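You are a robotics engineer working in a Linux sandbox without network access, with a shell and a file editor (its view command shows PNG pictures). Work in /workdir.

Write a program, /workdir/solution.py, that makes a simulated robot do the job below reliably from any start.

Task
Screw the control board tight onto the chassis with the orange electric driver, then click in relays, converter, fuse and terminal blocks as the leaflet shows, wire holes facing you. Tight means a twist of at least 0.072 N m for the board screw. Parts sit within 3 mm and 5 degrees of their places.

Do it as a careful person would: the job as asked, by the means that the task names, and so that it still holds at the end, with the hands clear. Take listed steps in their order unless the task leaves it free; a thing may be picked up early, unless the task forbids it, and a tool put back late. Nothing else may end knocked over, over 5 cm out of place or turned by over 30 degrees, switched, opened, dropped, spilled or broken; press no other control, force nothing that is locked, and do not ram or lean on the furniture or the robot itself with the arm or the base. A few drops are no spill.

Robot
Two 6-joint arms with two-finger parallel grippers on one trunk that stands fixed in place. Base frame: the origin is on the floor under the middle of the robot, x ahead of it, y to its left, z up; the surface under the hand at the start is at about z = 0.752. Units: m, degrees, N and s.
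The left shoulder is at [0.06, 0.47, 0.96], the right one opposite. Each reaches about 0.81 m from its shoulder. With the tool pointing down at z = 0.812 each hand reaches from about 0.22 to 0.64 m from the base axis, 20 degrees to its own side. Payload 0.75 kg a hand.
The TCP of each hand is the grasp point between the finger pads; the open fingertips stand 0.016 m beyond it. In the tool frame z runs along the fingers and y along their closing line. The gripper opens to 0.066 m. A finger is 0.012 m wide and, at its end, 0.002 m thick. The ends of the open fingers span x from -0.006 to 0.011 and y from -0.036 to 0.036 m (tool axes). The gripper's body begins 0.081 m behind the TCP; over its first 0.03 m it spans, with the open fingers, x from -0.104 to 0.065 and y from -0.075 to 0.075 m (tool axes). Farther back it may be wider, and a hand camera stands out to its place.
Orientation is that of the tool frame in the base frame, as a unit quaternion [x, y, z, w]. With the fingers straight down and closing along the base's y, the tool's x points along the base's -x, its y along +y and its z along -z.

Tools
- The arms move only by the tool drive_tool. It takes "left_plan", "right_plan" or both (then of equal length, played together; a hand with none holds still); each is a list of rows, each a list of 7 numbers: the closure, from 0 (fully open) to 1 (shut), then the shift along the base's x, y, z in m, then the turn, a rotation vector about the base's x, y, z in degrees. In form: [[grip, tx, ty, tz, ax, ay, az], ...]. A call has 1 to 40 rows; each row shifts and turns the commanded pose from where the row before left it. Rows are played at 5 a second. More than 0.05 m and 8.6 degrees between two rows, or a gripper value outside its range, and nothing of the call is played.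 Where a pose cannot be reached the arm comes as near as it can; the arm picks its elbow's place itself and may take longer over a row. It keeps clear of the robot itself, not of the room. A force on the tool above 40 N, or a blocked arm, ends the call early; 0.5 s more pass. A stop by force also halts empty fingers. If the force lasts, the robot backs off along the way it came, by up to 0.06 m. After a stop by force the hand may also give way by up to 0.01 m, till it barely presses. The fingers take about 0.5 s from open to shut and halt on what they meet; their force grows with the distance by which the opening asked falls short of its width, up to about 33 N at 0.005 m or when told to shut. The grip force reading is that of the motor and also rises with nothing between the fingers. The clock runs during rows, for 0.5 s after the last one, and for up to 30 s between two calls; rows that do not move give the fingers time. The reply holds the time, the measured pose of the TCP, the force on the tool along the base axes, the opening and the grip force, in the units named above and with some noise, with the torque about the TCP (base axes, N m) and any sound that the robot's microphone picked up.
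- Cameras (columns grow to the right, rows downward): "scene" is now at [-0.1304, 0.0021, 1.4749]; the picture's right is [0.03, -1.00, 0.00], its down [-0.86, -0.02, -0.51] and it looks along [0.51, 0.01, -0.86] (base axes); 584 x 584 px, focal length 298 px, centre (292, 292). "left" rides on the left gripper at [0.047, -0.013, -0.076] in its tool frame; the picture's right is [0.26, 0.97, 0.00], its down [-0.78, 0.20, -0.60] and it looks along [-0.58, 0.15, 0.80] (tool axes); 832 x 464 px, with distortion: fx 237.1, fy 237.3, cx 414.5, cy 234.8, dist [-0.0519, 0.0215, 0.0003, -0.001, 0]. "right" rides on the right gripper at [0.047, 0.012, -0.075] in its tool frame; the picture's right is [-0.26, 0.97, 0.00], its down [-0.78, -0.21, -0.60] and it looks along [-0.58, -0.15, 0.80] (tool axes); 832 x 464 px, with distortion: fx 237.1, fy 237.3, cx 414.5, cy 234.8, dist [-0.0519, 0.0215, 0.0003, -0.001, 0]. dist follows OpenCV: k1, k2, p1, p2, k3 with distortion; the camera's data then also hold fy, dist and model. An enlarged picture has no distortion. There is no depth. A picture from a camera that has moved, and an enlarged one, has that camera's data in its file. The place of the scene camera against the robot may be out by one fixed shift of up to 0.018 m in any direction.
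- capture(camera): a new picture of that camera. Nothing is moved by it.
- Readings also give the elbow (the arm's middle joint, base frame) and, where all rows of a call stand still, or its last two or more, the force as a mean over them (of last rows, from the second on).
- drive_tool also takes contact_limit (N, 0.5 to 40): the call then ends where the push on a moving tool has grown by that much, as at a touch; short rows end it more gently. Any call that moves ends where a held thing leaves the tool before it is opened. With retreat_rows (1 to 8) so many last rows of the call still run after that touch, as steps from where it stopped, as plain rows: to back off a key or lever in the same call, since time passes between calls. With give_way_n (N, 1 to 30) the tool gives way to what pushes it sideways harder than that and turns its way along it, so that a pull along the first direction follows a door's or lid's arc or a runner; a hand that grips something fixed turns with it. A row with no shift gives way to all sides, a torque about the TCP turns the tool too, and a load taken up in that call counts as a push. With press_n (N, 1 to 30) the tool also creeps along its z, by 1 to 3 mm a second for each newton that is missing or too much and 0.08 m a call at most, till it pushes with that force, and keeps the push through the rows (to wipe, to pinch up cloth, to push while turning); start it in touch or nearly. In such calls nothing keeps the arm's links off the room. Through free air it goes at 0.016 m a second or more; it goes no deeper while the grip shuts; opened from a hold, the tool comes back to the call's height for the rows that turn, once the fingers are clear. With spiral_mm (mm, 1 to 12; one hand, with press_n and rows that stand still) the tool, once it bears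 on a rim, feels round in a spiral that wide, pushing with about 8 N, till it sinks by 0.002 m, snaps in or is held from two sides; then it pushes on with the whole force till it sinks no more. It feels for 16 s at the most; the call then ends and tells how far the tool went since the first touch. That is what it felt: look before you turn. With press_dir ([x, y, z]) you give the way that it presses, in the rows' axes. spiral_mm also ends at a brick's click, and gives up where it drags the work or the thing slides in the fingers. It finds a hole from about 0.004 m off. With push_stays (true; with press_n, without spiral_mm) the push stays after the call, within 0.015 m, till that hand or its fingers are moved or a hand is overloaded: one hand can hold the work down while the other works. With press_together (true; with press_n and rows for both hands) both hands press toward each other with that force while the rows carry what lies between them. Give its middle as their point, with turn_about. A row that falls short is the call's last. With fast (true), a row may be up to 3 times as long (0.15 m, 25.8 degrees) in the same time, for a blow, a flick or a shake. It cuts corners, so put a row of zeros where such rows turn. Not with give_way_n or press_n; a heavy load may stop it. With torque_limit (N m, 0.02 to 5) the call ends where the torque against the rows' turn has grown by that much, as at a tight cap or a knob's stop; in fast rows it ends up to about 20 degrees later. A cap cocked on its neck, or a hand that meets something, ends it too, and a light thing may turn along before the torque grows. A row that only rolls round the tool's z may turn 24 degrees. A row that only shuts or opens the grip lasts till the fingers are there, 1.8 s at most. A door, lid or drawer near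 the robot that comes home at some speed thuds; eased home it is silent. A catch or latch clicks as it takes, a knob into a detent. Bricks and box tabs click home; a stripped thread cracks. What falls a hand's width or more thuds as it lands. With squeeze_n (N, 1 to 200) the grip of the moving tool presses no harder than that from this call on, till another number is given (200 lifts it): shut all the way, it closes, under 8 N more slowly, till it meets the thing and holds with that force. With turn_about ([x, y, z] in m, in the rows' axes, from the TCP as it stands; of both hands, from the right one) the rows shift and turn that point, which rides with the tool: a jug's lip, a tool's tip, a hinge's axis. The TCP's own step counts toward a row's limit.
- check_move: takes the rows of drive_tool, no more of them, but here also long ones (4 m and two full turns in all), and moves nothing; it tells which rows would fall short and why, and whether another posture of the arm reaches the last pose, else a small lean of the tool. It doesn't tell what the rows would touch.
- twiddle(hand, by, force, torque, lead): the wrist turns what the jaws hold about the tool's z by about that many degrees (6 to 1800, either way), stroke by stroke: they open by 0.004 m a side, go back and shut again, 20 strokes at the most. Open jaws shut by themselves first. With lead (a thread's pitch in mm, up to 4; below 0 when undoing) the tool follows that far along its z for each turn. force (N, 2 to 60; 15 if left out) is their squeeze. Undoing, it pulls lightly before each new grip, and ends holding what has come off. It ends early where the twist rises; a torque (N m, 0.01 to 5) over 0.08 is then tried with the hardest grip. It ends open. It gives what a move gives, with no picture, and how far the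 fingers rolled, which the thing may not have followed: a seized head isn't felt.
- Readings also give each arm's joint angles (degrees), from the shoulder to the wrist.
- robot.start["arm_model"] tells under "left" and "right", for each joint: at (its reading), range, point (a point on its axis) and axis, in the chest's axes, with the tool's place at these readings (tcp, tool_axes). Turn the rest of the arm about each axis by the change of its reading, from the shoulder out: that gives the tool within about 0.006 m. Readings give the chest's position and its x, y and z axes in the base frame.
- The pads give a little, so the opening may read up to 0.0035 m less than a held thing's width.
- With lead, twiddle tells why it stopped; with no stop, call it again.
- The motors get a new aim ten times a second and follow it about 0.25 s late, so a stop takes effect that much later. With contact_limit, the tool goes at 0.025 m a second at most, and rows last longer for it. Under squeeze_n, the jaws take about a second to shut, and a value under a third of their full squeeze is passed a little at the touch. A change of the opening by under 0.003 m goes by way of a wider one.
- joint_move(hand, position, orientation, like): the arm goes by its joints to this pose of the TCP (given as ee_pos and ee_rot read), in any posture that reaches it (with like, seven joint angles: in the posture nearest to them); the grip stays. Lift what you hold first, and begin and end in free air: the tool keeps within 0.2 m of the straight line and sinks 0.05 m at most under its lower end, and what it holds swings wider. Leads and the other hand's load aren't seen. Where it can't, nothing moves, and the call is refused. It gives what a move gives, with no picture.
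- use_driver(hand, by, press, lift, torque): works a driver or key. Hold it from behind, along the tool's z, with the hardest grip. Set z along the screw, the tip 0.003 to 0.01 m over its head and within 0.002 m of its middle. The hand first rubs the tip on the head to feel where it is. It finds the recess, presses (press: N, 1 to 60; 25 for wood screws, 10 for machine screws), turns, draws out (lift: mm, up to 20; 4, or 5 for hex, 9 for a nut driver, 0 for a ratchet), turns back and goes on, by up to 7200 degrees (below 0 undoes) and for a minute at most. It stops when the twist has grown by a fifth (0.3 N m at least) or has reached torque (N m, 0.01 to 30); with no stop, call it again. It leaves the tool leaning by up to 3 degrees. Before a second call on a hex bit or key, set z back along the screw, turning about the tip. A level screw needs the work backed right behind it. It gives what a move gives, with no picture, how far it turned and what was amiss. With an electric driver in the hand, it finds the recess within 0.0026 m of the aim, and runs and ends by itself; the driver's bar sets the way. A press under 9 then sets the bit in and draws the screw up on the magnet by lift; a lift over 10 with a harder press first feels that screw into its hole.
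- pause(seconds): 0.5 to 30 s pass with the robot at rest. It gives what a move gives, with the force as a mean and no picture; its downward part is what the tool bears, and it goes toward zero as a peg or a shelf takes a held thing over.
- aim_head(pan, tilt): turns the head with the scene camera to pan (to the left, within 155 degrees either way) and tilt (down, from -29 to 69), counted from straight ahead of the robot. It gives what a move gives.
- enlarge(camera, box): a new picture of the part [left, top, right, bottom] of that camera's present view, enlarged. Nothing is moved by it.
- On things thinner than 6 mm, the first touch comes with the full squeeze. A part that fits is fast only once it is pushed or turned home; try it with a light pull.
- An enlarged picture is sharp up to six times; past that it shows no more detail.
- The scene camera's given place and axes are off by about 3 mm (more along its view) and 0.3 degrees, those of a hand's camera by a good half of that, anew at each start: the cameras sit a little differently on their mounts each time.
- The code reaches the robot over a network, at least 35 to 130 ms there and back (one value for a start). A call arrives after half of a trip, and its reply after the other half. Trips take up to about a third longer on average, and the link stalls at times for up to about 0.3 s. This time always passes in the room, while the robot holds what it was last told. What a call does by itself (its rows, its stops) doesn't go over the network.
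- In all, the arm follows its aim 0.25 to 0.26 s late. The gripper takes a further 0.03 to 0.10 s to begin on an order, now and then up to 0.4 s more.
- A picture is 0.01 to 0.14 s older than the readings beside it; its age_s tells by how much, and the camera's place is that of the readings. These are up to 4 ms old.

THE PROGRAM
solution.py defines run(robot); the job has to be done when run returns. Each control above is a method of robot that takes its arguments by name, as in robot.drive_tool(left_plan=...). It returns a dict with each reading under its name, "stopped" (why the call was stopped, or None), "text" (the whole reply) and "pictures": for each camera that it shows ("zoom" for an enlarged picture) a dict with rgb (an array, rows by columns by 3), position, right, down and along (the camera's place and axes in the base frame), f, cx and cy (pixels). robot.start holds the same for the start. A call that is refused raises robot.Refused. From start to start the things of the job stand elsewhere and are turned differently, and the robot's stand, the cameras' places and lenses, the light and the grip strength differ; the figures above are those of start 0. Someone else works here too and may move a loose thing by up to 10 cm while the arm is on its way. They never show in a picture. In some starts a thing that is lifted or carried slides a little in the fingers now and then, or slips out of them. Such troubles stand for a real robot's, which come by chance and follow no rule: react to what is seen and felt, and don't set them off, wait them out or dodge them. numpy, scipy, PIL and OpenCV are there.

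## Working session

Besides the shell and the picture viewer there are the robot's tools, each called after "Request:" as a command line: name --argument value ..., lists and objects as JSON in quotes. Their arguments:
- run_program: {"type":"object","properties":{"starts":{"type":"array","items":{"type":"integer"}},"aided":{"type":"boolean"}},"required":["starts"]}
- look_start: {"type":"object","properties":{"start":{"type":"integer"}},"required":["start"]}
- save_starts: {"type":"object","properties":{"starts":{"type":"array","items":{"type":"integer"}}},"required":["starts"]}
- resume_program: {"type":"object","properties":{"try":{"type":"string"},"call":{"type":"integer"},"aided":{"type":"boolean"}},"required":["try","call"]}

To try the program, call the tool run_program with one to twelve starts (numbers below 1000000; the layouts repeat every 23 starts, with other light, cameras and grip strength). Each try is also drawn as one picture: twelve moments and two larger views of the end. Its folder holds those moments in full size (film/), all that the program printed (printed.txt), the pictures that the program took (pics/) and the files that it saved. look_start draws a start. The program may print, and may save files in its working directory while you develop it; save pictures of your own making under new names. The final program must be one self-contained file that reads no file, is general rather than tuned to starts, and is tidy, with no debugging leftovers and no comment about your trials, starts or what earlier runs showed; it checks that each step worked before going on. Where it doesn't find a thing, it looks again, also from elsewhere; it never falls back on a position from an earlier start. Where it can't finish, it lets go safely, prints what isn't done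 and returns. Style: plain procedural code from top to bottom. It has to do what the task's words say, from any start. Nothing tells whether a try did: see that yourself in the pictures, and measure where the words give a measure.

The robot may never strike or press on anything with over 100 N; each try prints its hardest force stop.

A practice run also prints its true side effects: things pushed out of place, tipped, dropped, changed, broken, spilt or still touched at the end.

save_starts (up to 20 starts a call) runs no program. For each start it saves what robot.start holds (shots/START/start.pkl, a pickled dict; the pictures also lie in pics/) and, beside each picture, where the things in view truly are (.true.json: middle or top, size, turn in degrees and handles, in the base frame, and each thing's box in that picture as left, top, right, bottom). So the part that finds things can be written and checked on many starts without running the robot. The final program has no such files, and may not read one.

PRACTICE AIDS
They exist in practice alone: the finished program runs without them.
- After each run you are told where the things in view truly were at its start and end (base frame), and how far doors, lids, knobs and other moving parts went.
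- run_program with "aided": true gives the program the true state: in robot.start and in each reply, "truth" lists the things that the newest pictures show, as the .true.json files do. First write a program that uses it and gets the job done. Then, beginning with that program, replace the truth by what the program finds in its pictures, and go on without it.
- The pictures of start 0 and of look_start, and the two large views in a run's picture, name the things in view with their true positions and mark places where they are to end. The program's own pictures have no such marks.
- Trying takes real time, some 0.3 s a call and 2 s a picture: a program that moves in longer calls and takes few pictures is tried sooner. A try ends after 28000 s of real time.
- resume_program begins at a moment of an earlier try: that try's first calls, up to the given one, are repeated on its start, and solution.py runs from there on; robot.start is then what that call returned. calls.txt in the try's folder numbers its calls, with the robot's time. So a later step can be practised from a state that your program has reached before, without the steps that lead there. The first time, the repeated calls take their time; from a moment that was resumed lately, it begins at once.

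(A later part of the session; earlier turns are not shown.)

Request:
run_program --starts '[301,302,303,304,305,306,307,308]' --aided true

```text
start 301: the program ran to its end; ended at 709 s after 555 calls; force stops 0; side effects: none; picture: runs/054_start301/film.png
truly, at the start (base frame, m): control board middle [0.351, 0.364, 0.775], turned -96.0 degrees; board screw middle [0.389, -0.276, 0.747], turned 98.0 degrees; board screw middle [0.262, -0.013, 0.75], turned 18.0 degrees; board screw middle [0.574, -0.071, 0.75], turned -171.0 degrees; blue relay middle [0.57, 0.473, 0.761], turned 161.0 degrees; yellow relay middle [0.51, 0.415, 0.761], turned 158.0 degrees; yellow relay middle [0.566, 0.252, 0.757], turned 103.0 degrees; blue relay middle [0.597, -0.001, 0.757], turned -41.0 degrees; white converter middle [0.425, 0.638, 0.749], turned -74.0 degrees; red fuse carrier middle [0.605, 0.174, 0.753], turned 163.0 degrees; grey terminal block middle [0.302, -0.048, 0.751], turned 101.0 degrees; green terminal block middle [0.296, -0.378, 0.751], turned 133.0 degrees; orange terminal block middle [0.359, -0.106, 0.751], turned -35.0 degrees; control chassis middle [0.43, 0.1, 0.765], turned -90.0 degrees; electric cross screwdriver middle [0.574, -0.188, 0.899], turned -90.0 degrees; way bar (green end pushed in: it drives in; red: o middle [0.569, -0.188, 0.848], slid to 0.005 (shut -0.005, open 0.005)
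truly, at the end (base frame, m): control board middle [0.43, 0.1, 0.785], turned -90.0 degrees; board screw middle [0.367, 0.0, 0.77], turned 40.0 degrees; board screw middle [0.367, 0.2, 0.77], turned -109.0 degrees; blue relay middle [0.57, 0.473, 0.761], turned 161.0 degrees; yellow relay middle [0.51, 0.415, 0.761], turned 158.0 degrees; yellow relay middle [0.566, 0.252, 0.757], turned 103.0 degrees; blue relay middle [0.597, -0.001, 0.757], turned -41.0 degrees; white converter middle [0.425, 0.638, 0.749], turned -74.0 degrees; red fuse carrier middle [0.605, 0.174, 0.753], turned 163.0 degrees; grey terminal block middle [0.302, -0.048, 0.751], turned 101.0 degrees; green terminal block middle [0.296, -0.378, 0.751], turned 133.0 degrees; orange terminal block middle [0.359, -0.106, 0.751], turned -35.0 degrees; board rest middle [0.351, 0.364, 0.75], turned -96.0 degrees
truly, parts that move: way bar (green end pushed in: it drives in; red: o slides from -5 (shut) to 5 (open) mm: 5 at the start, 5 to 5 on the way, 5 at the end; electric cross screwdriver shaft turns from 0 (shut) to 360 (open) degrees: -0 at the start, -0 to -0 on the way, -0 at the end
done 9 of 9
While DROP board 0.86 [0.43 0.12 0.82] 50
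While DROP screw 0.16 [ 0.51 -0.14  1.  ] 142
While DROP screw 0.98 [0.49 0.   0.8 ] 243
While trying to set a screw at (-63, -100): no hand can get at the screw
While trying to set a screw at (-63, -100): no hand can get at the screw
While trying to set a screw at (-63, -100): no screw is to be seen
While trying to set a screw at (-63, -100): no hand can get at the screw
While DROP screw 0.93 [ 0.36 -0.    0.81] 499

start 302: the program ran to its end; ended at 367 s after 286 calls; force stops 0; side effects: none; picture: runs/054_start302/film.png
truly, at the start (base frame, m): control board middle [0.393, 0.322, 0.775], turned -92.0 degrees; board screw middle [0.29, 0.099, 0.75], turned -83.0 degrees; board screw middle [0.395, -0.486, 0.75], turned -31.0 degrees; board screw middle [0.304, -0.357, 0.75], turned -3.0 degrees; board screw middle [0.391, -0.434, 0.75], turned -54.0 degrees; blue relay middle [0.604, 0.318, 0.761], turned 101.0 degrees; yellow relay middle [0.626, 0.09, 0.757], turned -141.0 degrees; yellow relay middle [0.457, 0.462, 0.757], turned 89.0 degrees; blue relay middle [0.549, 0.365, 0.761], turned 28.0 degrees; white converter middle [0.698, 0.191, 0.749], turned 34.0 degrees; red fuse carrier middle [0.592, 0.515, 0.753], turned -117.0 degrees; grey terminal block middle [0.328, -0.05, 0.751], turned 106.0 degrees; green terminal block middle [0.548, -0.383, 0.751], turned -69.0 degrees; orange terminal block middle [0.508, -0.179, 0.751], turned -85.0 degrees; control chassis middle [0.48, 0.0, 0.765], turned -90.0 degrees; relay tray middle [0.585, 0.32, 0.744], turned -90.0 degrees
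truly, at the end (base frame, m): control board middle [0.48, 0.0, 0.785], turned -90.0 degrees; board screw middle [0.417, 0.1, 0.77], turned -31.0 degrees; board screw middle [0.417, -0.1, 0.77], turned -105.0 degrees; blue relay middle [0.604, 0.318, 0.761], turned 101.0 degrees; yellow relay middle [0.626, 0.09, 0.757], turned -141.0 degrees; yellow relay middle [0.457, 0.462, 0.757], turned 89.0 degrees; blue relay middle [0.549, 0.365, 0.761], turned 28.0 degrees; white converter middle [0.698, 0.191, 0.749], turned 34.0 degrees; red fuse carrier middle [0.592, 0.515, 0.753], turned -117.0 degrees; grey terminal block middle [0.328, -0.05, 0.751], turned 106.0 degrees; green terminal block middle [0.548, -0.383, 0.751], turned -69.0 degrees; orange terminal block middle [0.508, -0.179, 0.751], turned -85.0 degrees
truly, parts that move: way bar (green end pushed in: it drives in; red: o slides from -5 (shut) to 5 (open) mm: 5 at the start, 5 to 5 on the way, 5 at the end; electric cross screwdriver shaft turns from 0 (shut) to 360 (open) degrees: -0 at the start, -0 to -0 on the way, -0 at the end
done 9 of 9
While DROP board 0.95 [ 0.48 -0.    0.8 ] 48
While DROP screw 0.26 [ 0.42 -0.42  0.89] 165
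While DROP screw 0.77 [ 0.45 -0.17  0.82] 231

start 303: the program ran to its end; ended at 730 s after 634 calls; force stops 0; side effects: none; picture: runs/054_start303/film.png
truly, at the start (base frame, m): control board middle [0.348, 0.289, 0.775], turned -86.0 degrees; board screw middle [0.575, -0.228, 0.75], turned -52.0 degrees; board screw middle [0.418, -0.474, 0.754], turned 157.0 degrees; board screw middle [0.369, -0.25, 0.75], turned 88.0 degrees; board screw middle [0.565, -0.146, 0.75], turned -111.0 degrees; blue relay middle [0.633, -0.008, 0.757], turned -93.0 degrees; yellow relay middle [0.278, 0.001, 0.757], turned 96.0 degrees; yellow relay middle [0.563, 0.228, 0.761], turned 74.0 degrees; blue relay middle [0.287, 0.124, 0.757], turned -35.0 degrees; white converter middle [0.646, 0.23, 0.749], turned -21.0 degrees; red fuse carrier middle [0.514, 0.288, 0.757], turned 160.0 degrees; grey terminal block middle [0.389, -0.519, 0.751], turned -77.0 degrees; green terminal block middle [0.294, -0.188, 0.751], turned -7.0 degrees; orange terminal block middle [0.476, -0.52, 0.751], turned -64.0 degrees; control chassis middle [0.43, -0.05, 0.765], turned -90.0 degrees; electric cross screwdriver middle [0.574, -0.338, 0.899], turned -90.0 degrees
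truly, at the end (base frame, m): control board middle [0.348, 0.289, 0.775], turned -86.0 degrees; board screw middle [0.418, -0.474, 0.754], turned 157.0 degrees; board screw middle [0.369, -0.25, 0.75], turned 88.0 degrees; blue relay middle [0.633, -0.008, 0.757], turned -93.0 degrees; yellow relay middle [0.278, 0.001, 0.757], turned 96.0 degrees; yellow relay middle [0.563, 0.228, 0.761], turned 74.0 degrees; blue relay middle [0.287, 0.124, 0.757], turned -35.0 degrees; white converter middle [0.646, 0.23, 0.749], turned -21.0 degrees; red fuse carrier middle [0.514, 0.288, 0.757], turned 160.0 degrees; grey terminal block middle [0.389, -0.519, 0.751], turned -77.0 degrees; green terminal block middle [0.294, -0.188, 0.751], turned -7.0 degrees; orange terminal block middle [0.476, -0.52, 0.751], turned -64.0 degrees; cross screwdriver middle [0.575, -0.424, 0.841], turned -90.0 degrees; terminal tray middle [0.415, -0.37, 0.744], turned -90.0 degrees; electric cross screwdriver middle [0.574, -0.338, 0.899], turned -90.0 degrees
done 1 of 9
While trying to find the things: the chassis or the driver's holder isn't to be seen
While trying to find the things: the chassis or the driver's holder isn't to be seen
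While trying to find the things: the chassis or the driver's holder isn't to be seen
While trying to find the things: the chassis or the driver's holder isn't to be seen
While trying to find the things: the chassis or the driver's holder isn't to be seen
While trying to find the things: the chassis or the driver's holder isn't to be seen
While trying to calibrate the right hand: the right hand's camera doesn't make out the chassis
While trying to calibrate the right hand: the right hand's camera doesn't make out the chassis
While trying to calibrate the right hand: the right hand's camera doesn't make out the chassis
While trying to calibrate the right hand: the right hand's camera doesn't make out the chassis
While trying to calibrate the right hand: the right hand's camera doesn't make out the chassis
While trying to calibrate the right hand: the right hand's camera doesn't make out the chassis
While trying to calibrate the right hand: the right hand's camera doesn't make out the chassis
While trying to calibrate the right hand: the right hand's camera doesn't make out the chassis
While trying to calibrate the right hand: the right hand's camera doesn't make out the chassis

start 304: the program ran to its end; ended at 1289 s after 1088 calls; force stops 0; side effects: none; picture: runs/054_start304/film.png
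truly, at the start (base frame, m): control board middle [0.36, 0.332, 0.775], turned -87.0 degrees; board screw middle [0.366, -0.457, 0.75], turned 124.0 degrees; board screw middle [0.6, -0.133, 0.75], turned -168.0 degrees; board screw middle [0.396, -0.454, 0.75], turned -92.0 degrees; blue relay middle [0.572, 0.202, 0.761], turned 165.0 degrees; yellow relay middle [0.46, 0.496, 0.757], turned 134.0 degrees; yellow relay middle [0.582, 0.496, 0.757], turned 13.0 degrees; blue relay middle [0.723, 0.404, 0.757], turned 91.0 degrees; white converter middle [0.568, 0.346, 0.753], turned -18.0 degrees; red fuse carrier middle [0.648, 0.059, 0.753], turned 172.0 degrees; grey terminal block middle [0.356, -0.171, 0.751], turned -51.0 degrees; green terminal block middle [0.344, -0.082, 0.751], turned -25.0 degrees; orange terminal block middle [0.562, -0.391, 0.751], turned 140.0 degrees; control chassis middle [0.48, 0.0, 0.765], turned -90.0 degrees; electric cross screwdriver middle [0.624, -0.288, 0.899], turned -90.0 degrees; terminal tray middle [0.474, -0.295, 0.744], turned -88.0 degrees
truly, at the end (base frame, m): control board middle [0.48, 0.0, 0.785], turned -90.0 degrees; blue relay middle [0.292, 0.074, 0.75], turned 56.0 degrees; yellow relay middle [0.46, 0.496, 0.757], turned 134.0 degrees; yellow relay middle [0.582, 0.496, 0.757], turned 13.0 degrees; blue relay middle [0.723, 0.404, 0.757], turned 91.0 degrees; white converter middle [0.568, 0.346, 0.753], turned -18.0 degrees; red fuse carrier middle [0.322, -0.134, 0.753], turned 84.0 degrees; grey terminal block middle [0.356, -0.171, 0.751], turned -51.0 degrees; green terminal block middle [0.344, -0.082, 0.751], turned -25.0 degrees; orange terminal block middle [0.562, -0.391, 0.751],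 turned 140.0 degrees
truly, parts that move: way bar (green end pushed in: it drives in; red: o slides from -5 (shut) to 5 (open) mm: 5 at the start, 5 to 5 on the way, 5 at the end; electric cross screwdriver shaft turns from 0 (shut) to 360 (open) degrees: -0 at the start, -0 to -0 on the way, -0 at the end
done 8 of 9
While DROP board 0.29 [0.42 0.27 0.81] 66
While DROP screw 0.4 [ 0.44 -0.27  0.83] 156
While DROP screw 0.5 [ 0.51 -0.15  0.89] 230
While DROP screw 0.5 [ 0.56 -0.12  0.79] 316
While trying to set a screw at (63, -100): the screw doesn't go in
While trying to set a screw at (-63, -100): no screw is to be seen
While trying to set a screw at (-63, -100): the fingers didn't close on the screw as they should
While trying to set a screw at (-63, -100): no screw is to be seen
While DROP blue relay 0.61 [0.39 0.09 0.82] 732
While trying to set a screw at (-63, -100): the screw isn't where it was seen
While trying to set a screw at (-63, -100): no screw is to be seen
While trying to set a screw at (-63, -100): no screw is to be seen
While trying to set a screw at (-63, -100): no screw is to be seen
While trying to set a screw at (-63, -100): no screw is to be seen

start 305: the program ran to its end; ended at 976 s after 824 calls; force stops 0; side effects: none; picture: runs/054_start305/film.png
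truly, at the start (base frame, m): control board middle [0.465, 0.232, 0.775], turned -97.0 degrees; board screw middle [0.364, -0.508, 0.75], turned 18.0 degrees; board screw middle [0.405, -0.221, 0.75], turned 98.0 degrees; board screw middle [0.36, -0.195, 0.75], turned -163.0 degrees; board screw middle [0.394, -0.13, 0.75], turned 165.0 degrees; blue relay middle [0.658, 0.322, 0.761], turned -52.0 degrees; yellow relay middle [0.382, -0.035, 0.757], turned 12.0 degrees; yellow relay middle [0.653, 0.243, 0.761], turned -70.0 degrees; blue relay middle [0.609, 0.379, 0.761], turned 96.0 degrees; white converter middle [0.509, 0.414, 0.749], turned 179.0 degrees; red fuse carrier middle [0.673, 0.171, 0.757], turned -134.0 degrees; grey terminal block middle [0.546, -0.56, 0.751], turned 161.0 degrees; green terminal block middle [0.434, -0.425, 0.751], turned 116.0 degrees; orange terminal block middle [0.451, -0.245, 0.751], turned -78.0 degrees; control chassis middle [0.53, -0.05, 0.765], turned -90.0 degrees; electric cross screwdriver middle [0.674, -0.337, 0.899], turned -90.0 degrees
truly, at the end (base frame, m): control board middle [0.531, -0.05, 0.785], turned -90.0 degrees; board screw middle [0.467, 0.05, 0.77], turned -169.0 degrees; board screw middle [0.593, 0.05, 0.77], turned -102.0 degrees; board screw middle [0.552, -0.011, 0.775], turned -36.0 degrees; blue relay middle [0.658, 0.322, 0.761], turned -52.0 degrees; yellow relay middle [0.382, -0.035, 0.757], turned 12.0 degrees; yellow relay middle [0.653, 0.243, 0.761], turned -70.0 degrees; blue relay middle [0.609, 0.379, 0.761], turned 96.0 degrees; white converter middle [0.509, 0.414, 0.749], turned 179.0 degrees; red fuse carrier middle [0.673, 0.171, 0.757], turned -134.0 degrees;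 grey terminal block middle [0.546, -0.56, 0.751], turned 161.0 degrees; green terminal block middle [0.434, -0.425, 0.751], turned 116.0 degrees; orange terminal block middle [0.451, -0.245, 0.751], turned -78.0 degrees
truly, parts that move: way bar (green end pushed in: it drives in; red: o slides from -5 (shut) to 5 (open) mm: 5 at the start, 5 to 5 on the way, 5 at the end; electric cross screwdriver shaft turns from 0 (shut) to 360 (open) degrees: -0 at the start, -0 to -0 on the way, -0 at the end
done 8 of 9
While DROP board 0.72 [ 0.53 -0.02  0.85] 48
While DROP screw 0.63 [ 0.54 -0.    0.83] 105
While trying to set a screw at (-63, -100): no screw is to be seen
While trying to set a screw at (-63, -100): no screw is to be seen
While trying to set a screw at (-63, -100): the screw isn't where it was seen
While trying to set a screw at (-63, -100): no screw is to be seen
While trying to set a screw at (-63, -100): no hand can get at the screw
While trying to set a screw at (-63, -100): no screw is to be seen
While trying to set a screw at (-63, -100): no screw is to be seen
While trying to set a screw at (-63, -100): no screw is to be seen
While trying to set a screw at (-63, -100): no screw is to be seen

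start 306: the program ran to its end; ended at 432 s after 322 calls; force stops 0; side effects: none; picture: runs/054_start306/film.png
truly, at the start (base frame, m): control board middle [0.37, 0.365, 0.775], turned -91.0 degrees; board screw middle [0.292, -0.338, 0.75], turned -167.0 degrees; board screw middle [0.418, -0.234, 0.754], turned -43.0 degrees; board screw middle [0.312, -0.064, 0.75], turned -177.0 degrees; board screw middle [0.293, -0.375, 0.75], turned 112.0 degrees; blue relay middle [0.578, 0.097, 0.757], turned -113.0 degrees; yellow relay middle [0.299, 0.214, 0.757], turned -103.0 degrees; yellow relay middle [0.505, 0.281, 0.761], turned 41.0 degrees; blue relay middle [0.471, 0.571, 0.757], turned 168.0 degrees; white converter middle [0.637, 0.368, 0.749], turned 5.0 degrees; red fuse carrier middle [0.56, 0.393, 0.757], turned -129.0 degrees; grey terminal block middle [0.395, -0.407, 0.751], turned -89.0 degrees; green terminal block middle [0.513, -0.133, 0.751], turned -19.0 degrees; orange terminal block middle [0.416, -0.152, 0.755], turned 76.0 degrees; control chassis middle [0.43, 0.05, 0.765], turned -90.0 degrees; relay tray middle [0.531, 0.367, 0.744], turned -90.0 degrees
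truly, at the end (base frame, m): control board middle [0.429, 0.05, 0.785], turned -90.0 degrees; board screw middle [0.367, -0.05, 0.77], turned -135.0 degrees; blue relay middle [0.578, 0.097, 0.757], turned -113.0 degrees; yellow relay middle [0.299, 0.214, 0.757], turned -103.0 degrees; yellow relay middle [0.519, 0.279, 0.761], turned 39.0 degrees; blue relay middle [0.471, 0.571, 0.757], turned 168.0 degrees; white converter middle [0.637, 0.368, 0.749], turned 5.0 degrees; red fuse carrier middle [0.56, 0.393, 0.757], turned -129.0 degrees; grey terminal block middle [0.395, -0.407, 0.751], turned -89.0 degrees; green terminal block middle [0.513, -0.133, 0.751], turned -19.0 degrees; orange terminal block middle [0.416, -0.152, 0.755], turned 76.0 degrees; board rest middle [0.37, 0.365, 0.75], turned -91.0 degrees
truly, parts that move: electric cross screwdriver shaft turns from 0 (shut) to 360 (open) degrees: -0 at the start, -0 to -0 on the way, -0 at the end; way bar (green end pushed in: it drives in; red: o slides from -5 (shut) to 5 (open) mm: 5 at the start, 5 to 5 on the way, 5 at the end
done 9 of 9
While DROP board 0.3 [0.42 0.29 0.82] 46
While DROP screw 0.08 [ 0.32 -0.06  0.79] 103
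While DROP screw 0.28 [ 0.36 -0.27  0.79] 216
While DROP screw 0.65 [ 0.3  -0.09  0.78] 273

start 307: the program ran to its end; ended at 974 s after 857 calls; force stops 0; side effects: none; picture: runs/054_start307/film.png
truly, at the start (base frame, m): control board middle [0.365, 0.26, 0.775], turned -90.0 degrees; board screw middle [0.352, 0.12, 0.75], turned 135.0 degrees; board screw middle [0.263, -0.061, 0.75], turned 75.0 degrees; board screw middle [0.272, -0.03, 0.75], turned -134.0 degrees; blue relay middle [0.565, -0.104, 0.757], turned -49.0 degrees; yellow relay middle [0.652, 0.225, 0.757], turned 92.0 degrees; yellow relay middle [0.563, 0.195, 0.761], turned 151.0 degrees; blue relay middle [0.587, -0.029, 0.757], turned 87.0 degrees; white converter middle [0.469, 0.432, 0.749], turned -18.0 degrees; red fuse carrier middle [0.42, 0.12, 0.753], turned 139.0 degrees; grey terminal block middle [0.507, -0.394, 0.751], turned -46.0 degrees; green terminal block middle [0.462, -0.318, 0.751], turned 179.0 degrees; orange terminal block middle [0.433, -0.56, 0.751], turned 27.0 degrees; control chassis middle [0.43, -0.05, 0.765], turned -90.0 degrees; relay tray middle [0.535, 0.27, 0.744], turned -90.0 degrees; electric cross screwdriver middle [0.574, -0.338, 0.899], turned -90.0 degrees
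truly, at the end (base frame, m): control board middle [0.43, -0.05, 0.785], turned -90.0 degrees; board screw middle [0.493, -0.15, 0.77], turned 45.0 degrees; blue relay middle [0.565, -0.104, 0.757], turned -49.0 degrees; yellow relay middle [0.652, 0.225, 0.757], turned 92.0 degrees; yellow relay middle [0.563, 0.195, 0.761], turned 151.0 degrees; blue relay middle [0.587, -0.029, 0.757], turned 87.0 degrees; white converter middle [0.469, 0.432, 0.749], turned -18.0 degrees; red fuse carrier middle [0.42, 0.12, 0.753], turned 139.0 degrees; grey terminal block middle [0.507, -0.394, 0.751], turned -46.0 degrees; green terminal block middle [0.462, -0.318, 0.751], turned 179.0 degrees; orange terminal block middle [0.433, -0.56, 0.751], turned 27.0 degrees; cross screwdriver middle [0.575, -0.424, 0.841], turned -90.0 degrees; terminal tray middle [0.408, -0.382, 0.744], turned -83.0 degrees
truly, parts that move: way bar (green end pushed in: it drives in; red: o slides from -5 (shut) to 5 (open) mm: 5 at the start, 5 to 5 on the way, 5 at the end; electric cross screwdriver shaft turns from 0 (shut) to 360 (open) degrees: -0 at the start, -0 to -0 on the way, -0 at the end
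done 8 of 9
While DROP board 0.85 [ 0.43 -0.03  0.82] 48
While DROP screw 0.56 [0.4  0.   0.81] 106
While DROP screw 0.14 [0.35 0.12 0.79] 165
While DROP screw 0.78 [ 0.43 -0.19  0.8 ] 225
While trying to set a screw at (-63, -100): the screw isn't where it was seen
While trying to set a screw at (-63, -100): no screw is to be seen
While trying to set a screw at (-63, -100): no screw is to be seen
While trying to set a screw at (-63, -100): no screw is to be seen
While trying to set a screw at (-63, -100): no screw is to be seen
While trying to set a screw at (-63, -100): the screw isn't where it was seen
While trying to set a screw at (-63, -100): the screw isn't where it was seen
While trying to set a screw at (-63, -100): no screw is to be seen
While trying to set a screw at (-63, -100): the screw isn't where it was seen

start 308: the program ran to its end; ended at 470 s after 386 calls; force stops 0; side effects: none; picture: runs/054_start308/film.png
truly, at the start (base frame, m): control board middle [0.415, 0.41, 0.775], turned -90.0 degrees; board screw middle [0.469, -0.272, 0.754], turned -120.0 degrees; board screw middle [0.347, 0.252, 0.75], turned 98.0 degrees; board screw middle [0.39, -0.235, 0.75], turned -157.0 degrees; board screw middle [0.362, -0.014, 0.75], turned -87.0 degrees; blue relay middle [0.625, 0.187, 0.757], turned -25.0 degrees; yellow relay middle [0.298, 0.35, 0.757], turned -61.0 degrees; yellow relay middle [0.427, 0.27, 0.757], turned 101.0 degrees; blue relay middle [0.577, 0.506, 0.761], turned 149.0 degrees; white converter middle [0.655, 0.386, 0.753], turned 139.0 degrees; red fuse carrier middle [0.473, 0.554, 0.753], turned -61.0 degrees; grey terminal block middle [0.339, -0.255, 0.751], turned -162.0 degrees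; green terminal block middle [0.363, -0.315, 0.751], turned -142.0 degrees; orange terminal block middle [0.39, -0.404, 0.751], turned 27.0 degrees; relay tray middle [0.619, 0.439, 0.744], turned -91.0 degrees; control chassis middle [0.48, 0.1, 0.765], turned -90.0 degrees
truly, at the end (base frame, m): control board middle [0.48, 0.1, 0.785], turned -90.0 degrees; board screw middle [0.417, 0.2, 0.77], turned -166.0 degrees; board screw middle [0.417, 0.0, 0.77], turned -159.0 degrees; blue relay middle [0.625, 0.187, 0.757], turned -25.0 degrees; yellow relay middle [0.298, 0.35, 0.757], turned -61.0 degrees; yellow relay middle [0.427, 0.27, 0.757], turned 101.0 degrees; blue relay middle [0.577, 0.506, 0.761], turned 149.0 degrees; white converter middle [0.655, 0.386, 0.753], turned 139.0 degrees; red fuse carrier middle [0.473, 0.554, 0.753], turned -61.0 degrees; grey terminal block middle [0.339, -0.255, 0.751], turned -162.0 degrees; green terminal block middle [0.363, -0.315, 0.751], turned -142.0 degrees; orange terminal block middle [0.39, -0.404, 0.751], turned 27.0 degrees; board rest middle [0.415, 0.41, 0.75], turned -90.0 degrees
truly, parts that move: way bar (green end pushed in: it drives in; red: o slides from -5 (shut) to 5 (open) mm: 5 at the start, 5 to 5 on the way, 5 at the end; electric cross screwdriver shaft turns from 0 (shut) to 360 (open) degrees: -0 at the start, -0 to -0 on the way, -0 at the end
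done 9 of 9
While DROP board 0.75 [0.49 0.17 0.82] 48
While DROP screw 0.29 [0.36 0.25 0.81] 105
While DROP screw 0.11 [ 0.4  -0.22  0.79] 216
While DROP screw 0.09 [ 0.4  -0.22  0.79] 277
```

```bash
cd /workdir; sed -n 1,40p runs/054_start303/out.txt | cut -c1-170; grep -n "found chassis\|try chassis" runs/054_start303/out.txt | head -30; python3 -c "
import cv2,glob
f=sorted(glob.glob('runs/054_start303/survey_*.jpg'))[0];im=cv2.imread(f);print(im.shape);cv2.imwrite('view/a.jpg',cv2.resize(im,None,fx=0.8,fy=0.8,interpolation=cv2.INTER_AREA))"; cat dev/tsurvey.py; sed -n 1,40p src/c_vis.py; grep -n "def mat_gains" -A12 src/*.py;  grep -n "def as_picture" -A16 src/*.py
```

```text
[0] STEP 0 find the things
[17]   try chassis [0.57 0.67 0.75] 20 0.175 0.517
[17]   try chassis [0.88 0.65 0.75] 10 0.0236 0.373
[17]   try chassis [ 0.93 -0.58  0.75] 45 0.102 0.45
[17]   try chassis [ 0.79 -0.04  0.75] 75 0.163 0.511
[17]   try holder [ 0.61 -0.4   0.78] 75 0.591 0.914
[17]   try holder [0.39 0.3  0.78] 37 0.306 0.641
[17]   try holder [ 0.44 -0.33  0.78] 56 0.427 0.759
[17]   try holder [0.21 0.15 0.78] 12 0.923 0.982
[17]   try holder [ 0.9  -0.33  0.78] 37 0.311 0.646
[17] found holder [ 584.53 -389.7   775.  ] -0.522 0.0542 75 0.591 0.914
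[17]   try driver [ 0.62 -0.37  0.91] 166 0.865 1.19
[17]   try driver [0.22 0.19 0.91] 52 0.342 0.679
[17] found driver [ 575.31 -341.08  920.65] -0.291 0.355 166 0.865 1.19
[17]   try leaflet [0.2  0.53 0.87] 25 0.439 0.747
[17]   try board [0.37 0.26 0.76] 528 0.828 1.17
[17]   try board [ 0.8  -0.26  0.76] 70 0.129 0.478
[17]   try board [ 0.29 -0.19  0.76] 41 0.109 0.457
[17] found board [351.8  289.64 769.78] 3.44 0.485 528 0.828 1.17
[17]   try terminal tray [ 0.23 -0.04  0.74] 0 0 0.35
[17]   try terminal tray [ 0.95 -0.42  0.74] 33 0.363 0.69
[17]   try terminal tray [0.9  0.06 0.74] 21 0.228 0.564
[17]   try terminal tray [0.56 0.26 0.74] 48 0.522 0.84
[17]   try relay tray [0.23 0.32 0.74] 22 0.333 0.656
[17]   try relay tray [0.89 0.06 0.74] 25 0.272 0.605
[17]   try relay tray [ 0.96 -0.43  0.74] 32 0.348 0.677
[17]   try screw plate [0.89 0.07 0.75] 13 0.178 0.515
[17]   try screw plate [0.26 0.64 0.75] 19 0.76 0.963
[17]   try screw plate [ 0.79 -0.06  0.75] 22 0.259 0.592
[17]   try screw plate [0.8  0.05 0.75] 16 0.193 0.53
[17]   try screw plate [ 0.83 -0.17  0.75] 12 0.152 0.491
[17] found screw plate [211.92 621.22 746.  ] -0.398 0.00267 19 0.76 0.963
[17]   try blue relay [ 0.35 -0.36  0.76] 21 0.244 0.321
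[17]   try blue relay [ 0.25 -0.32  0.76] 11 0.133 -0.424
[17]   try blue relay [ 0.51 -0.44  0.76] 15 0.192 -0.699
[17]   try blue relay [ 0.71 -0.35  0.76] 13 0.2 -0.681
[17]   try blue relay [0.45 0.26 0.76] 11 0.282 0.387
[17]   try blue relay [0.25 0.33 0.76] 16 0.182 -0.0751
[17]   try blue relay [ 0.71 -0.46  0.76] 18 0.346 -0.49
[17]   try blue relay [0.45 0.32 0.76] 7 0.184 0.367
2:[17]   try chassis [0.57 0.67 0.75] 20 0.175 0.517
3:[17]   try chassis [0.88 0.65 0.75] 10 0.0236 0.373
4:[17]   try chassis [ 0.93 -0.58  0.75] 45 0.102 0.45
5:[17]   try chassis [ 0.79 -0.04  0.75] 75 0.163 0.511
123:[35]   try chassis [0.62 0.67 0.75] 48 0.116 0.465
124:[35]   try chassis [ 0.93 -0.56  0.75] 46 0.104 0.452
125:[35]   try chassis [ 0.24 -0.06  0.75] 10 0.233 0.554
126:[35]   try chassis [0.86 0.03 0.75] 45 0.175 0.521
127:[35]   try chassis [0.37 0.32 0.75] 55 0.55 0.869
128:[35] found chassis [472.1  332.9  734.87] -85 1.12 55 0.55 0.869
246:[53]   try chassis [0.86 0.65 0.75] 12 0.0302 0.38
247:[53]   try chassis [0.86 0.03 0.75] 69 0.148 0.496
248:[53]   try chassis [ 0.95 -0.56  0.75] 45 0.101 0.45
249:[53]   try chassis [0.33 0.25 0.75] 163 0.371 0.716
381:[69]   try chassis [0.84 0.65 0.75] 14 0.036 0.385
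382:[69]   try chassis [0.9  0.07 0.75] 39 0.245 0.586
383:[69]   try chassis [ 0.95 -0.41  0.75] 44 0.113 0.461
428:[82]   try chassis [0.84 0.67 0.75] None None 0
429:[82]   try chassis [0.55 0.65 0.75] 55 0.135 0.483
430:[82]   try chassis [ 0.93 -0.54  0.75] 45 0.102 0.45
431:[82]   try chassis [0.88 0.01 0.75] 44 0.272 0.612
432:[82]   try chassis [0.35 0.29 0.75] 55 0.524 0.845
551:[100]   try chassis [0.62 0.67 0.75] 18 0.17 0.511
552:[100]   try chassis [ 0.93 -0.54  0.75] 43 0.106 0.454
553:[100]   try chassis [ 0.24 -0.04  0.75] 11 0.44 0.705
554:[100]   try chassis [0.88 0.03 0.75] 32 0.203 0.545
555:[100]   try chassis [0.57 0.29 0.75] 25 0.18 0.522
673:[118]   try chassis [0.86 0.67 0.75] 12 0.0281 0.378
674:[118]   try chassis [0.86 0.03 0.75] 37 0.233 0.574
675:[118]   try chassis [0.33 0.27 0.75] 155 0.353 0.698
(1168, 2920, 3)
exec(open('/workdir/dev/env.py').read())
NAMES={'white converter':'converter','red fuse carrier':'fuse','board screw':'screw','control board':'board','control chassis':'chassis','electric cross screwdriver':'driver'}
for pat in sys.argv[1:]:
  for run in sorted({r for r,n in snaps(pat,'survey')})[int(os.environ.get('P',0))::int(os.environ.get('N',1))]:
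    n=snaps(run,'survey')[0][1]
    if n>20: continue
    t0=time.time();o=io.StringIO();DEV['sk']=False
    with contextlib.redirect_stdout(o): job,a,r=replay(run,n,'survey')
    open('/tmp/find_%s.txt'%run,'w').write(o.getvalue())
    L=tape(run)[0]
    T=list({(t['name'],tuple(t['centre'])):t for m in L if m<45 for t in L[m][3].get('truth') or []}.values())
    out=[];E=[]
    for t in job['things'][1:]:
        if t['frame'] is None: out.append('MISSING '+t['kind']);continue
        c=[x for x in T if NAMES.get(x['name'],x['name'])==t['kind']]
        if not c: continue
        m=middle_of(t) if t['kind']!='screw' else carry(t['frame'],mm(0,0,10));x=min(c,key=lambda x:norm(x['centre']-m));E.append(((m-x['centre'])*1000,t,x))
    off=np.median([e[0] for e in E],0)*[1,1,0] if E else np.zeros(3)
    for e,t,x in E:
        e=e-off;dy=0 if t['kind']=='screw' else wrap(yaw_of(t['frame'])-x['yaw']-90,360 if 'block' in t['kind'] or t['kind']=='board' else 180)
        if t['model']['size']>.05: e[2]=0
        if norm(e)>4 or (abs(dy)>3 and not (abs(dy)>177 and t['marks'][0]<.5)) or abs(lean_of(t['frame'])-x['tilt'])>4 or (t['kind'] in PARTS and (t['marks'][1]<.5 )): out.append('%s %s yaw %.0f lean %.0f/%d %s'%(t['kind'],e.round(1),dy,lean_of(t['frame']),x['tilt'],t['marks']))
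    B=bench_grid(.004,0)[job['bench']>0]
    print(run,'%.0fs'%(time.time()-t0),' '.join(l.split()[-1] for l in [l for l in o.getvalue().split('\n') if ' found ' in l][:8]),*out,sep=' | ',flush=True)


# ------------------------------------------------------------------ fitting edge models to pictures
# An edge model is an array with one row for each sample point on an edge of a thing.

AT, ALONG, INWARD, FACE_A, FACE_B, TONE = (slice(i, i + 3) for i in range(0, 18, 3))
LIGHT, CREASE, SPAN = 18, 19, 20
POLISHED, THREADED = 0, -1      # in the column LIGHT, for bare metal


def tone(rgb):
    """Brightness and two opponent colours, on a logarithmic scale."""
    mix = np.array([[1 / 3, 1 / 3, 1 / 3], [0.707, -0.707, 0], [0.408, 0.408, -0.816]], np.float32)
    return np.log(np.asarray(rgb, np.float32) + 14) @ mix.T


def edge_rows(points, along, inward, face_a, face_b, colour, length, crease=0):
    rows = np.zeros((len(points), 21))
    rows[:, AT], rows[:, ALONG], rows[:, INWARD] = points, along, inward
    rows[:, FACE_A], rows[:, FACE_B] = face_a, face_b
    rows[:, TONE], rows[:, LIGHT] = tone(COLOURS[colour][0]), COLOURS[colour][1]
    rows[:, CREASE], rows[:, SPAN] = crease, length / max(len(points), 1)
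    return rows


def line_edge(start, end, inward, face_a, face_b, colour, count, crease=0):
    start, end = np.asarray(start, float), np.asarray(end, float)
    points = start + np.outer((np.arange(count) + 0.75) / (count + 0.5), end - start)
    return edge_rows(points, unit(end - start), inward, face_a, face_b, colour, norm(end - start), crease)


def rectangle_edges(centre, size, colour, count, axes=(X, Y, Z)):
    """A flat rectangle of that colour."""
    rows = []
    for i in (0, 1):
        for side in (-1, 1):
            middle, half = centre + side * axes[i] * size[i] / 2, axes[1 - i] * size[1 - i] / 2
            rows.append(line_edge(middle - half, middle + half, -side * axes[i], axes[2], axes[2], colour, count))
    return np.vstack(rows)

src/e_look.py:21:def mat_gains(rgb):
src/e_look.py-22-    """The factors that give the bench's mat its proper colour, or None where too little of it shows."""
src/e_look.py-23-    pixels = rgb[::4, ::4].reshape(-1, 3).astype(np.float32)
src/e_look.py-24-    gains = np.ones(3)
src/e_look.py-25-    for limit in (0.3, 0.15):
src/e_look.py-26-        mat = colour_distance(tone(pixels * gains), "mat") < limit
src/e_look.py-27-        if mat.mean() < 0.04:
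src/e_look.py-28-            return None
src/e_look.py-29-        gains = COLOURS["mat"][0] / np.median(pixels[mat], 0)
src/e_look.py-30-    return gains
src/e_look.py-31-
src/e_look.py-32-
src/e_look.py-33-def zoom_box(view, points, focal):
src/e_look.py:10:def as_picture(shot, frame, gains=1.0):
src/e_look.py-11-    free = np.zeros(shot["rgb"].shape[:2], np.uint8)
src/e_look.py-12-    free[4:-4, 4:-4] = 255
src/e_look.py-13-    return {"rgb": (shot["rgb"] * gains).astype(np.float32), "free": free, "frame": frame, "f": shot["f"],
src/e_look.py-14-            "centre": np.array([shot["cx"], shot["cy"]]) - 0.5}
src/e_look.py-15-
src/e_look.py-16-
src/e_look.py-17-def colour_distance(tones, colour):
src/e_look.py-18-    return norm((tones - tone(COLOURS[colour][0])) * np.float32([COLOURS[colour][1], 1, 1]))
src/e_look.py-19-
src/e_look.py-20-
src/e_look.py-21-def mat_gains(rgb):
src/e_look.py-22-    """The factors that give the bench's mat its proper colour, or None where too little of it shows."""
src/e_look.py-23-    pixels = rgb[::4, ::4].reshape(-1, 3).astype(np.float32)
src/e_look.py-24-    gains = np.ones(3)
src/e_look.py-25-    for limit in (0.3, 0.15):
src/e_look.py-26-        mat = colour_distance(tone(pixels * gains), "mat") < limit
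```

View /workdir/view/a.jpg

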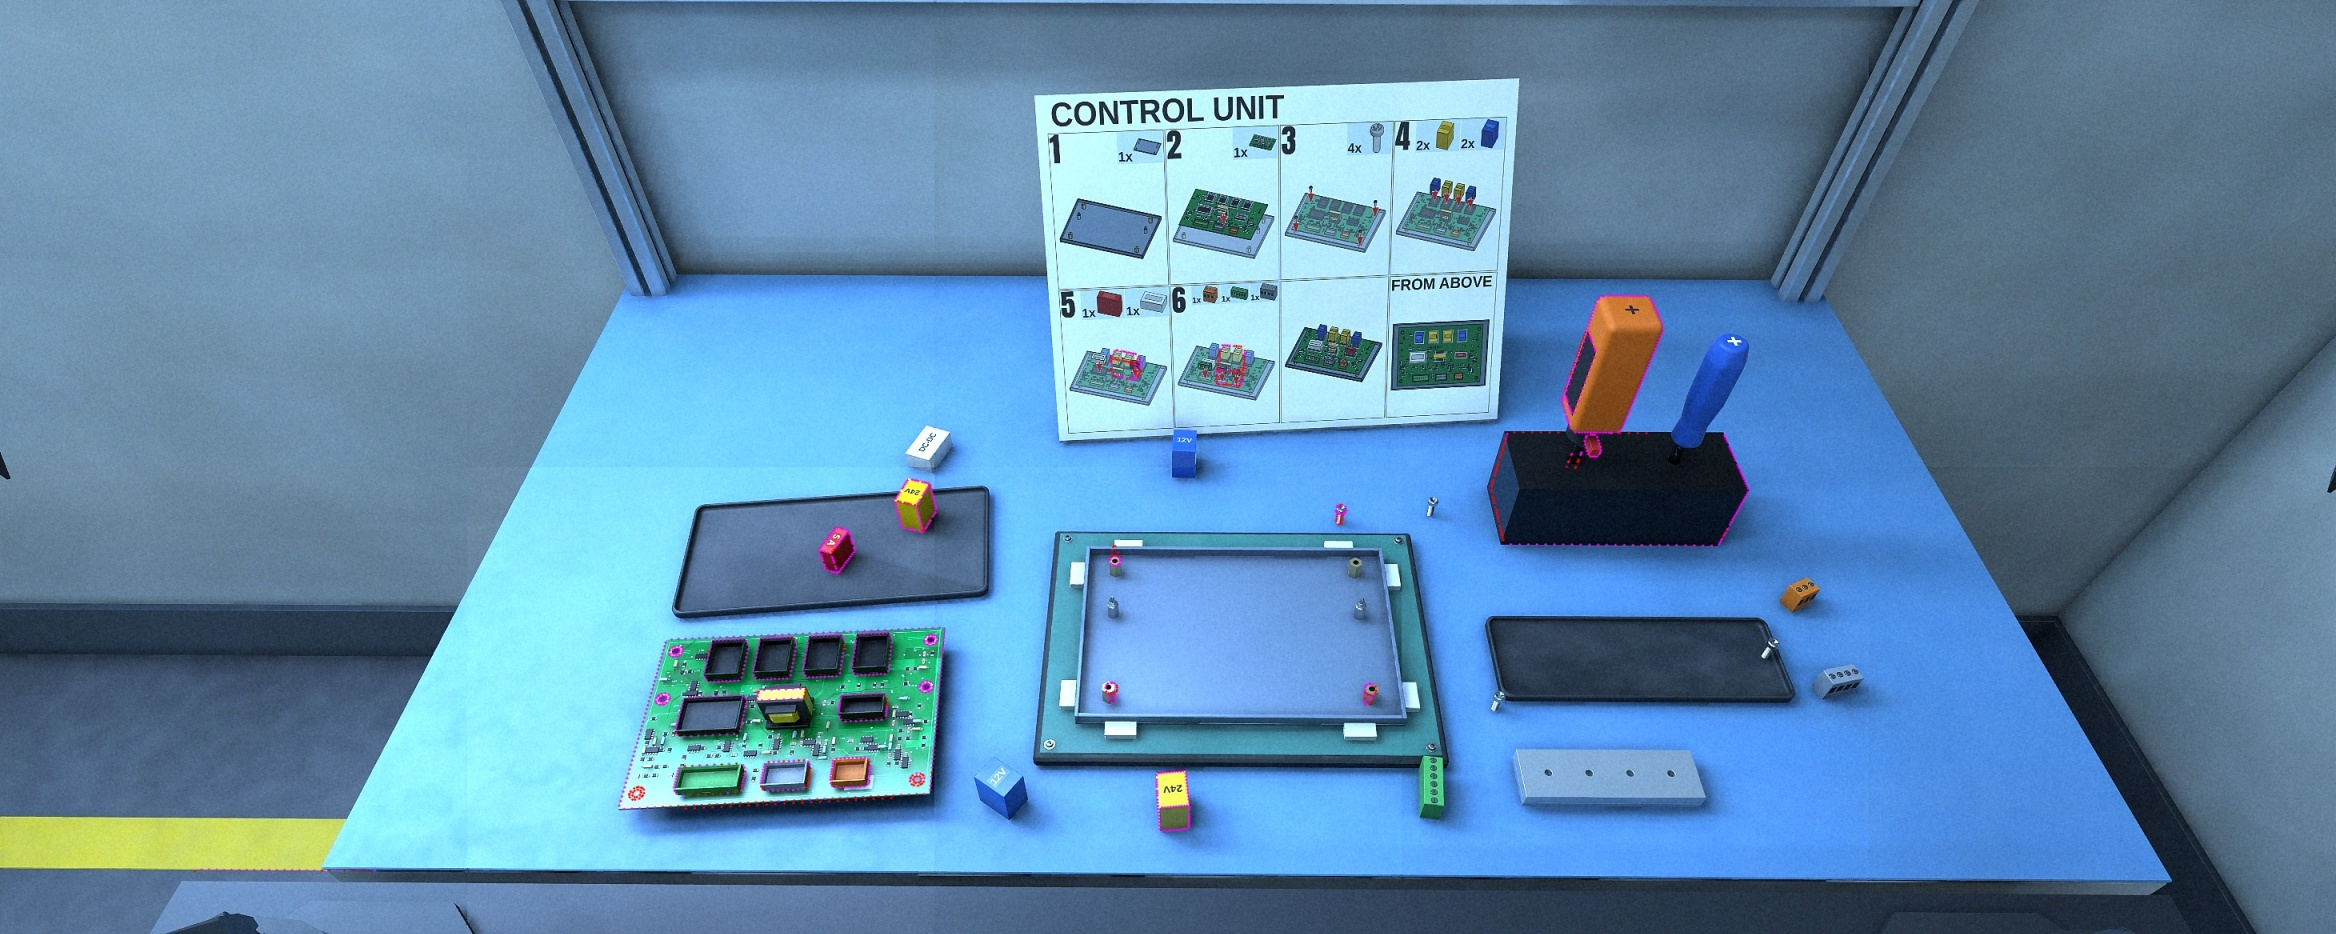

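```bash
cd /workdir && sed -n 1,80p src/e_look.py && grep -n "gains" src/*.py && cat dev/tsurvey.py && wc -l src/*.py
```

```text
# ------------------------------------------------------------------ taking pictures

def given_frame(shot):
    axes = np.c_[shot["right"], shot["down"], shot["along"]]
    return pose(shot["position"], Rotation.from_matrix(axes).as_matrix())


def as_picture(shot, frame, gains=1.0):
    free = np.zeros(shot["rgb"].shape[:2], np.uint8)
    free[4:-4, 4:-4] = 255
    return {"rgb": (shot["rgb"] * gains).astype(np.float32), "free": free, "frame": frame, "f": shot["f"],
            "centre": np.array([shot["cx"], shot["cy"]]) - 0.5}


def colour_distance(tones, colour):
    return norm((tones - tone(COLOURS[colour][0])) * np.float32([COLOURS[colour][1], 1, 1]))


def mat_gains(rgb):
    """The factors that give the bench's mat its proper colour, or None where too little of it shows."""
    pixels = rgb[::4, ::4].reshape(-1, 3).astype(np.float32)
    gains = np.ones(3)
    for limit in (0.3, 0.15):
        mat = colour_distance(tone(pixels * gains), "mat") < limit
        if mat.mean() < 0.04:
            return None
        gains = COLOURS["mat"][0] / np.median(pixels[mat], 0)
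    return gains


def zoom_box(view, points, focal):
    """The part of a camera's view that holds the points and is enlarged to this focal length at most."""
    whole = np.array(view["free"].shape[::-1])
    pixels = np.clip(project(view, points), 0, whole)
    size = whole * np.clip((np.ptp(pixels, axis=0) / whole).max(), max(view["f"] / focal, 1 / 6), 1)
    corner = np.clip((pixels.min(0) + pixels.max(0) - size) / 2, 0, whole - size)
    return np.r_[corner, corner + size].round(2).tolist()


def around(points, reach):
    """Points that lie this far from the given ones, to all six sides."""
    return (np.reshape(points, (-1, 1, 3)) + np.vstack([np.eye(3), -np.eye(3)]) * reach).reshape(-1, 3)


def corners(box):
    return carry(box[0], np.array([(a, b, c) for a in (-1, 1) for b in (-1, 1) for c in (-1, 1)]) * box[1])


def paint(mask, picture, points, value):
    """Fill the outline that the points have in the picture, if they lie before the camera."""
    if carry(inverse(picture["frame"]), points)[:, 2].min() > 2 * MM:
        pixels = np.clip(project(picture, points), -2e4, 2e4).round().astype(np.int32)
        cv2.fillConvexPoly(mask, cv2.convexHull(pixels), value)
    return mask


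def mask_arm(picture, arm):
    hand = hand_frame(arm)
    for finger in finger_outline(arm["opening"], mm(0, 80)):
        paint(picture["free"], picture, carry(hand, around(finger, 1.5 * MM)), 0)
    for box in placed(gripper_solids(arm), hand) + link_solids(arm, arm["q"]):
        paint(picture["free"], picture, corners(box), 0)


def scene_picture(job, points):
    view = job["scene"]
    shot = job["robot"].enlarge(camera="scene", box=zoom_box(view, points, 1800))["pictures"]["zoom"]
    picture = as_picture(shot, view["frame"], job["gains"])
    for arm in job["arms"]:
        mask_arm(picture, arm)
    return picture


def hand_picture(job, arm, points=None, focal=700):
    """A picture from a hand's camera, the whole view or the part round the points, with the fingers masked."""
    view = dict(arm["view"], frame=hand_frame(arm) @ arm["mount"])
    box = [0, 0, *view["free"].shape[::-1]] if points is None else zoom_box(view, points, focal)
    shot = job["robot"].enlarge(camera=arm["name"], box=box)["pictures"]["zoom"]
src/b_arm.py:11:# How a hand truly lies against its readings: base twist, joint offsets, sag under gravity, tool twist.
src/b_arm.py:19:            "bias": np.zeros((2, 6)), "aim": None, "in step": False, "grip": 0.0, "gains": None,
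src/e_look.py:10:def as_picture(shot, frame, gains=1.0):
src/e_look.py:13:    return {"rgb": (shot["rgb"] * gains).astype(np.float32), "free": free, "frame": frame, "f": shot["f"],
src/e_look.py:21:def mat_gains(rgb):
src/e_look.py:24:    gains = np.ones(3)
src/e_look.py:26:        mat = colour_distance(tone(pixels * gains), "mat") < limit
src/e_look.py:29:        gains = COLOURS["mat"][0] / np.median(pixels[mat], 0)
src/e_look.py:30:    return gains
src/e_look.py:70:    picture = as_picture(shot, view["frame"], job["gains"])
src/e_look.py:82:    if arm["gains"] is None:
src/e_look.py:83:        arm["gains"] = mat_gains(shot["rgb"])
src/e_look.py:84:    picture = as_picture(shot, hand_frame(arm) @ arm["mount"], 1.0 if arm["gains"] is None else arm["gains"])
src/g_find.py:47:    if job["gains"] is None:
src/g_find.py:48:        job["gains"] = mat_gains(rgb)
src/g_find.py:49:    return as_picture(dict(shots[0][0], rgb=rgb), job["scene"]["frame"], job["gains"])
src/z_run.py:7:    job = {"robot": robot, "arms": [new_arm("left", 1, start), new_arm("right", -1, start)], "gains": None,
src/z_run.py:44:    """Learn how the hand truly lies against its readings, by looking at the chassis from several sides."""
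exec(open('/workdir/dev/env.py').read())
NAMES={'white converter':'converter','red fuse carrier':'fuse','board screw':'screw','control board':'board','control chassis':'chassis','electric cross screwdriver':'driver'}
for pat in sys.argv[1:]:
  for run in sorted({r for r,n in snaps(pat,'survey')})[int(os.environ.get('P',0))::int(os.environ.get('N',1))]:
    n=snaps(run,'survey')[0][1]
    if n>20: continue
    t0=time.time();o=io.StringIO();DEV['sk']=False
    with contextlib.redirect_stdout(o): job,a,r=replay(run,n,'survey')
    open('/tmp/find_%s.txt'%run,'w').write(o.getvalue())
    L=tape(run)[0]
    T=list({(t['name'],tuple(t['centre'])):t for m in L if m<45 for t in L[m][3].get('truth') or []}.values())
    out=[];E=[]
    for t in job['things'][1:]:
        if t['frame'] is None: out.append('MISSING '+t['kind']);continue
        c=[x for x in T if NAMES.get(x['name'],x['name'])==t['kind']]
        if not c: continue
        m=middle_of(t) if t['kind']!='screw' else carry(t['frame'],mm(0,0,10));x=min(c,key=lambda x:norm(x['centre']-m));E.append(((m-x['centre'])*1000,t,x))
    off=np.median([e[0] for e in E],0)*[1,1,0] if E else np.zeros(3)
    for e,t,x in E:
        e=e-off;dy=0 if t['kind']=='screw' else wrap(yaw_of(t['frame'])-x['yaw']-90,360 if 'block' in t['kind'] or t['kind']=='board' else 180)
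        if t['model']['size']>.05: e[2]=0
        if norm(e)>4 or (abs(dy)>3 and not (abs(dy)>177 and t['marks'][0]<.5)) or abs(lean_of(t['frame'])-x['tilt'])>4 or (t['kind'] in PARTS and (t['marks'][1]<.5 )): out.append('%s %s yaw %.0f lean %.0f/%d %s'%(t['kind'],e.round(1),dy,lean_of(t['frame']),x['tilt'],t['marks']))
    B=bench_grid(.004,0)[job['bench']>0]
    print(run,'%.0fs'%(time.time()-t0),' '.join(l.split()[-1] for l in [l for l in o.getvalue().split('\n') if ' found ' in l][:8]),*out,sep=' | ',flush=True)
    88 src/a_geo.py
   134 src/b_arm.py
   266 src/c_vis.py
   163 src/d_models.py
   210 src/e_look.py
   325 src/f_move.py
   464 src/g_find.py
   221 src/h_plan.py
   381 src/i_hand.py
   419 src/j_steps.py
   149 src/z_run.py
  2820 total
```

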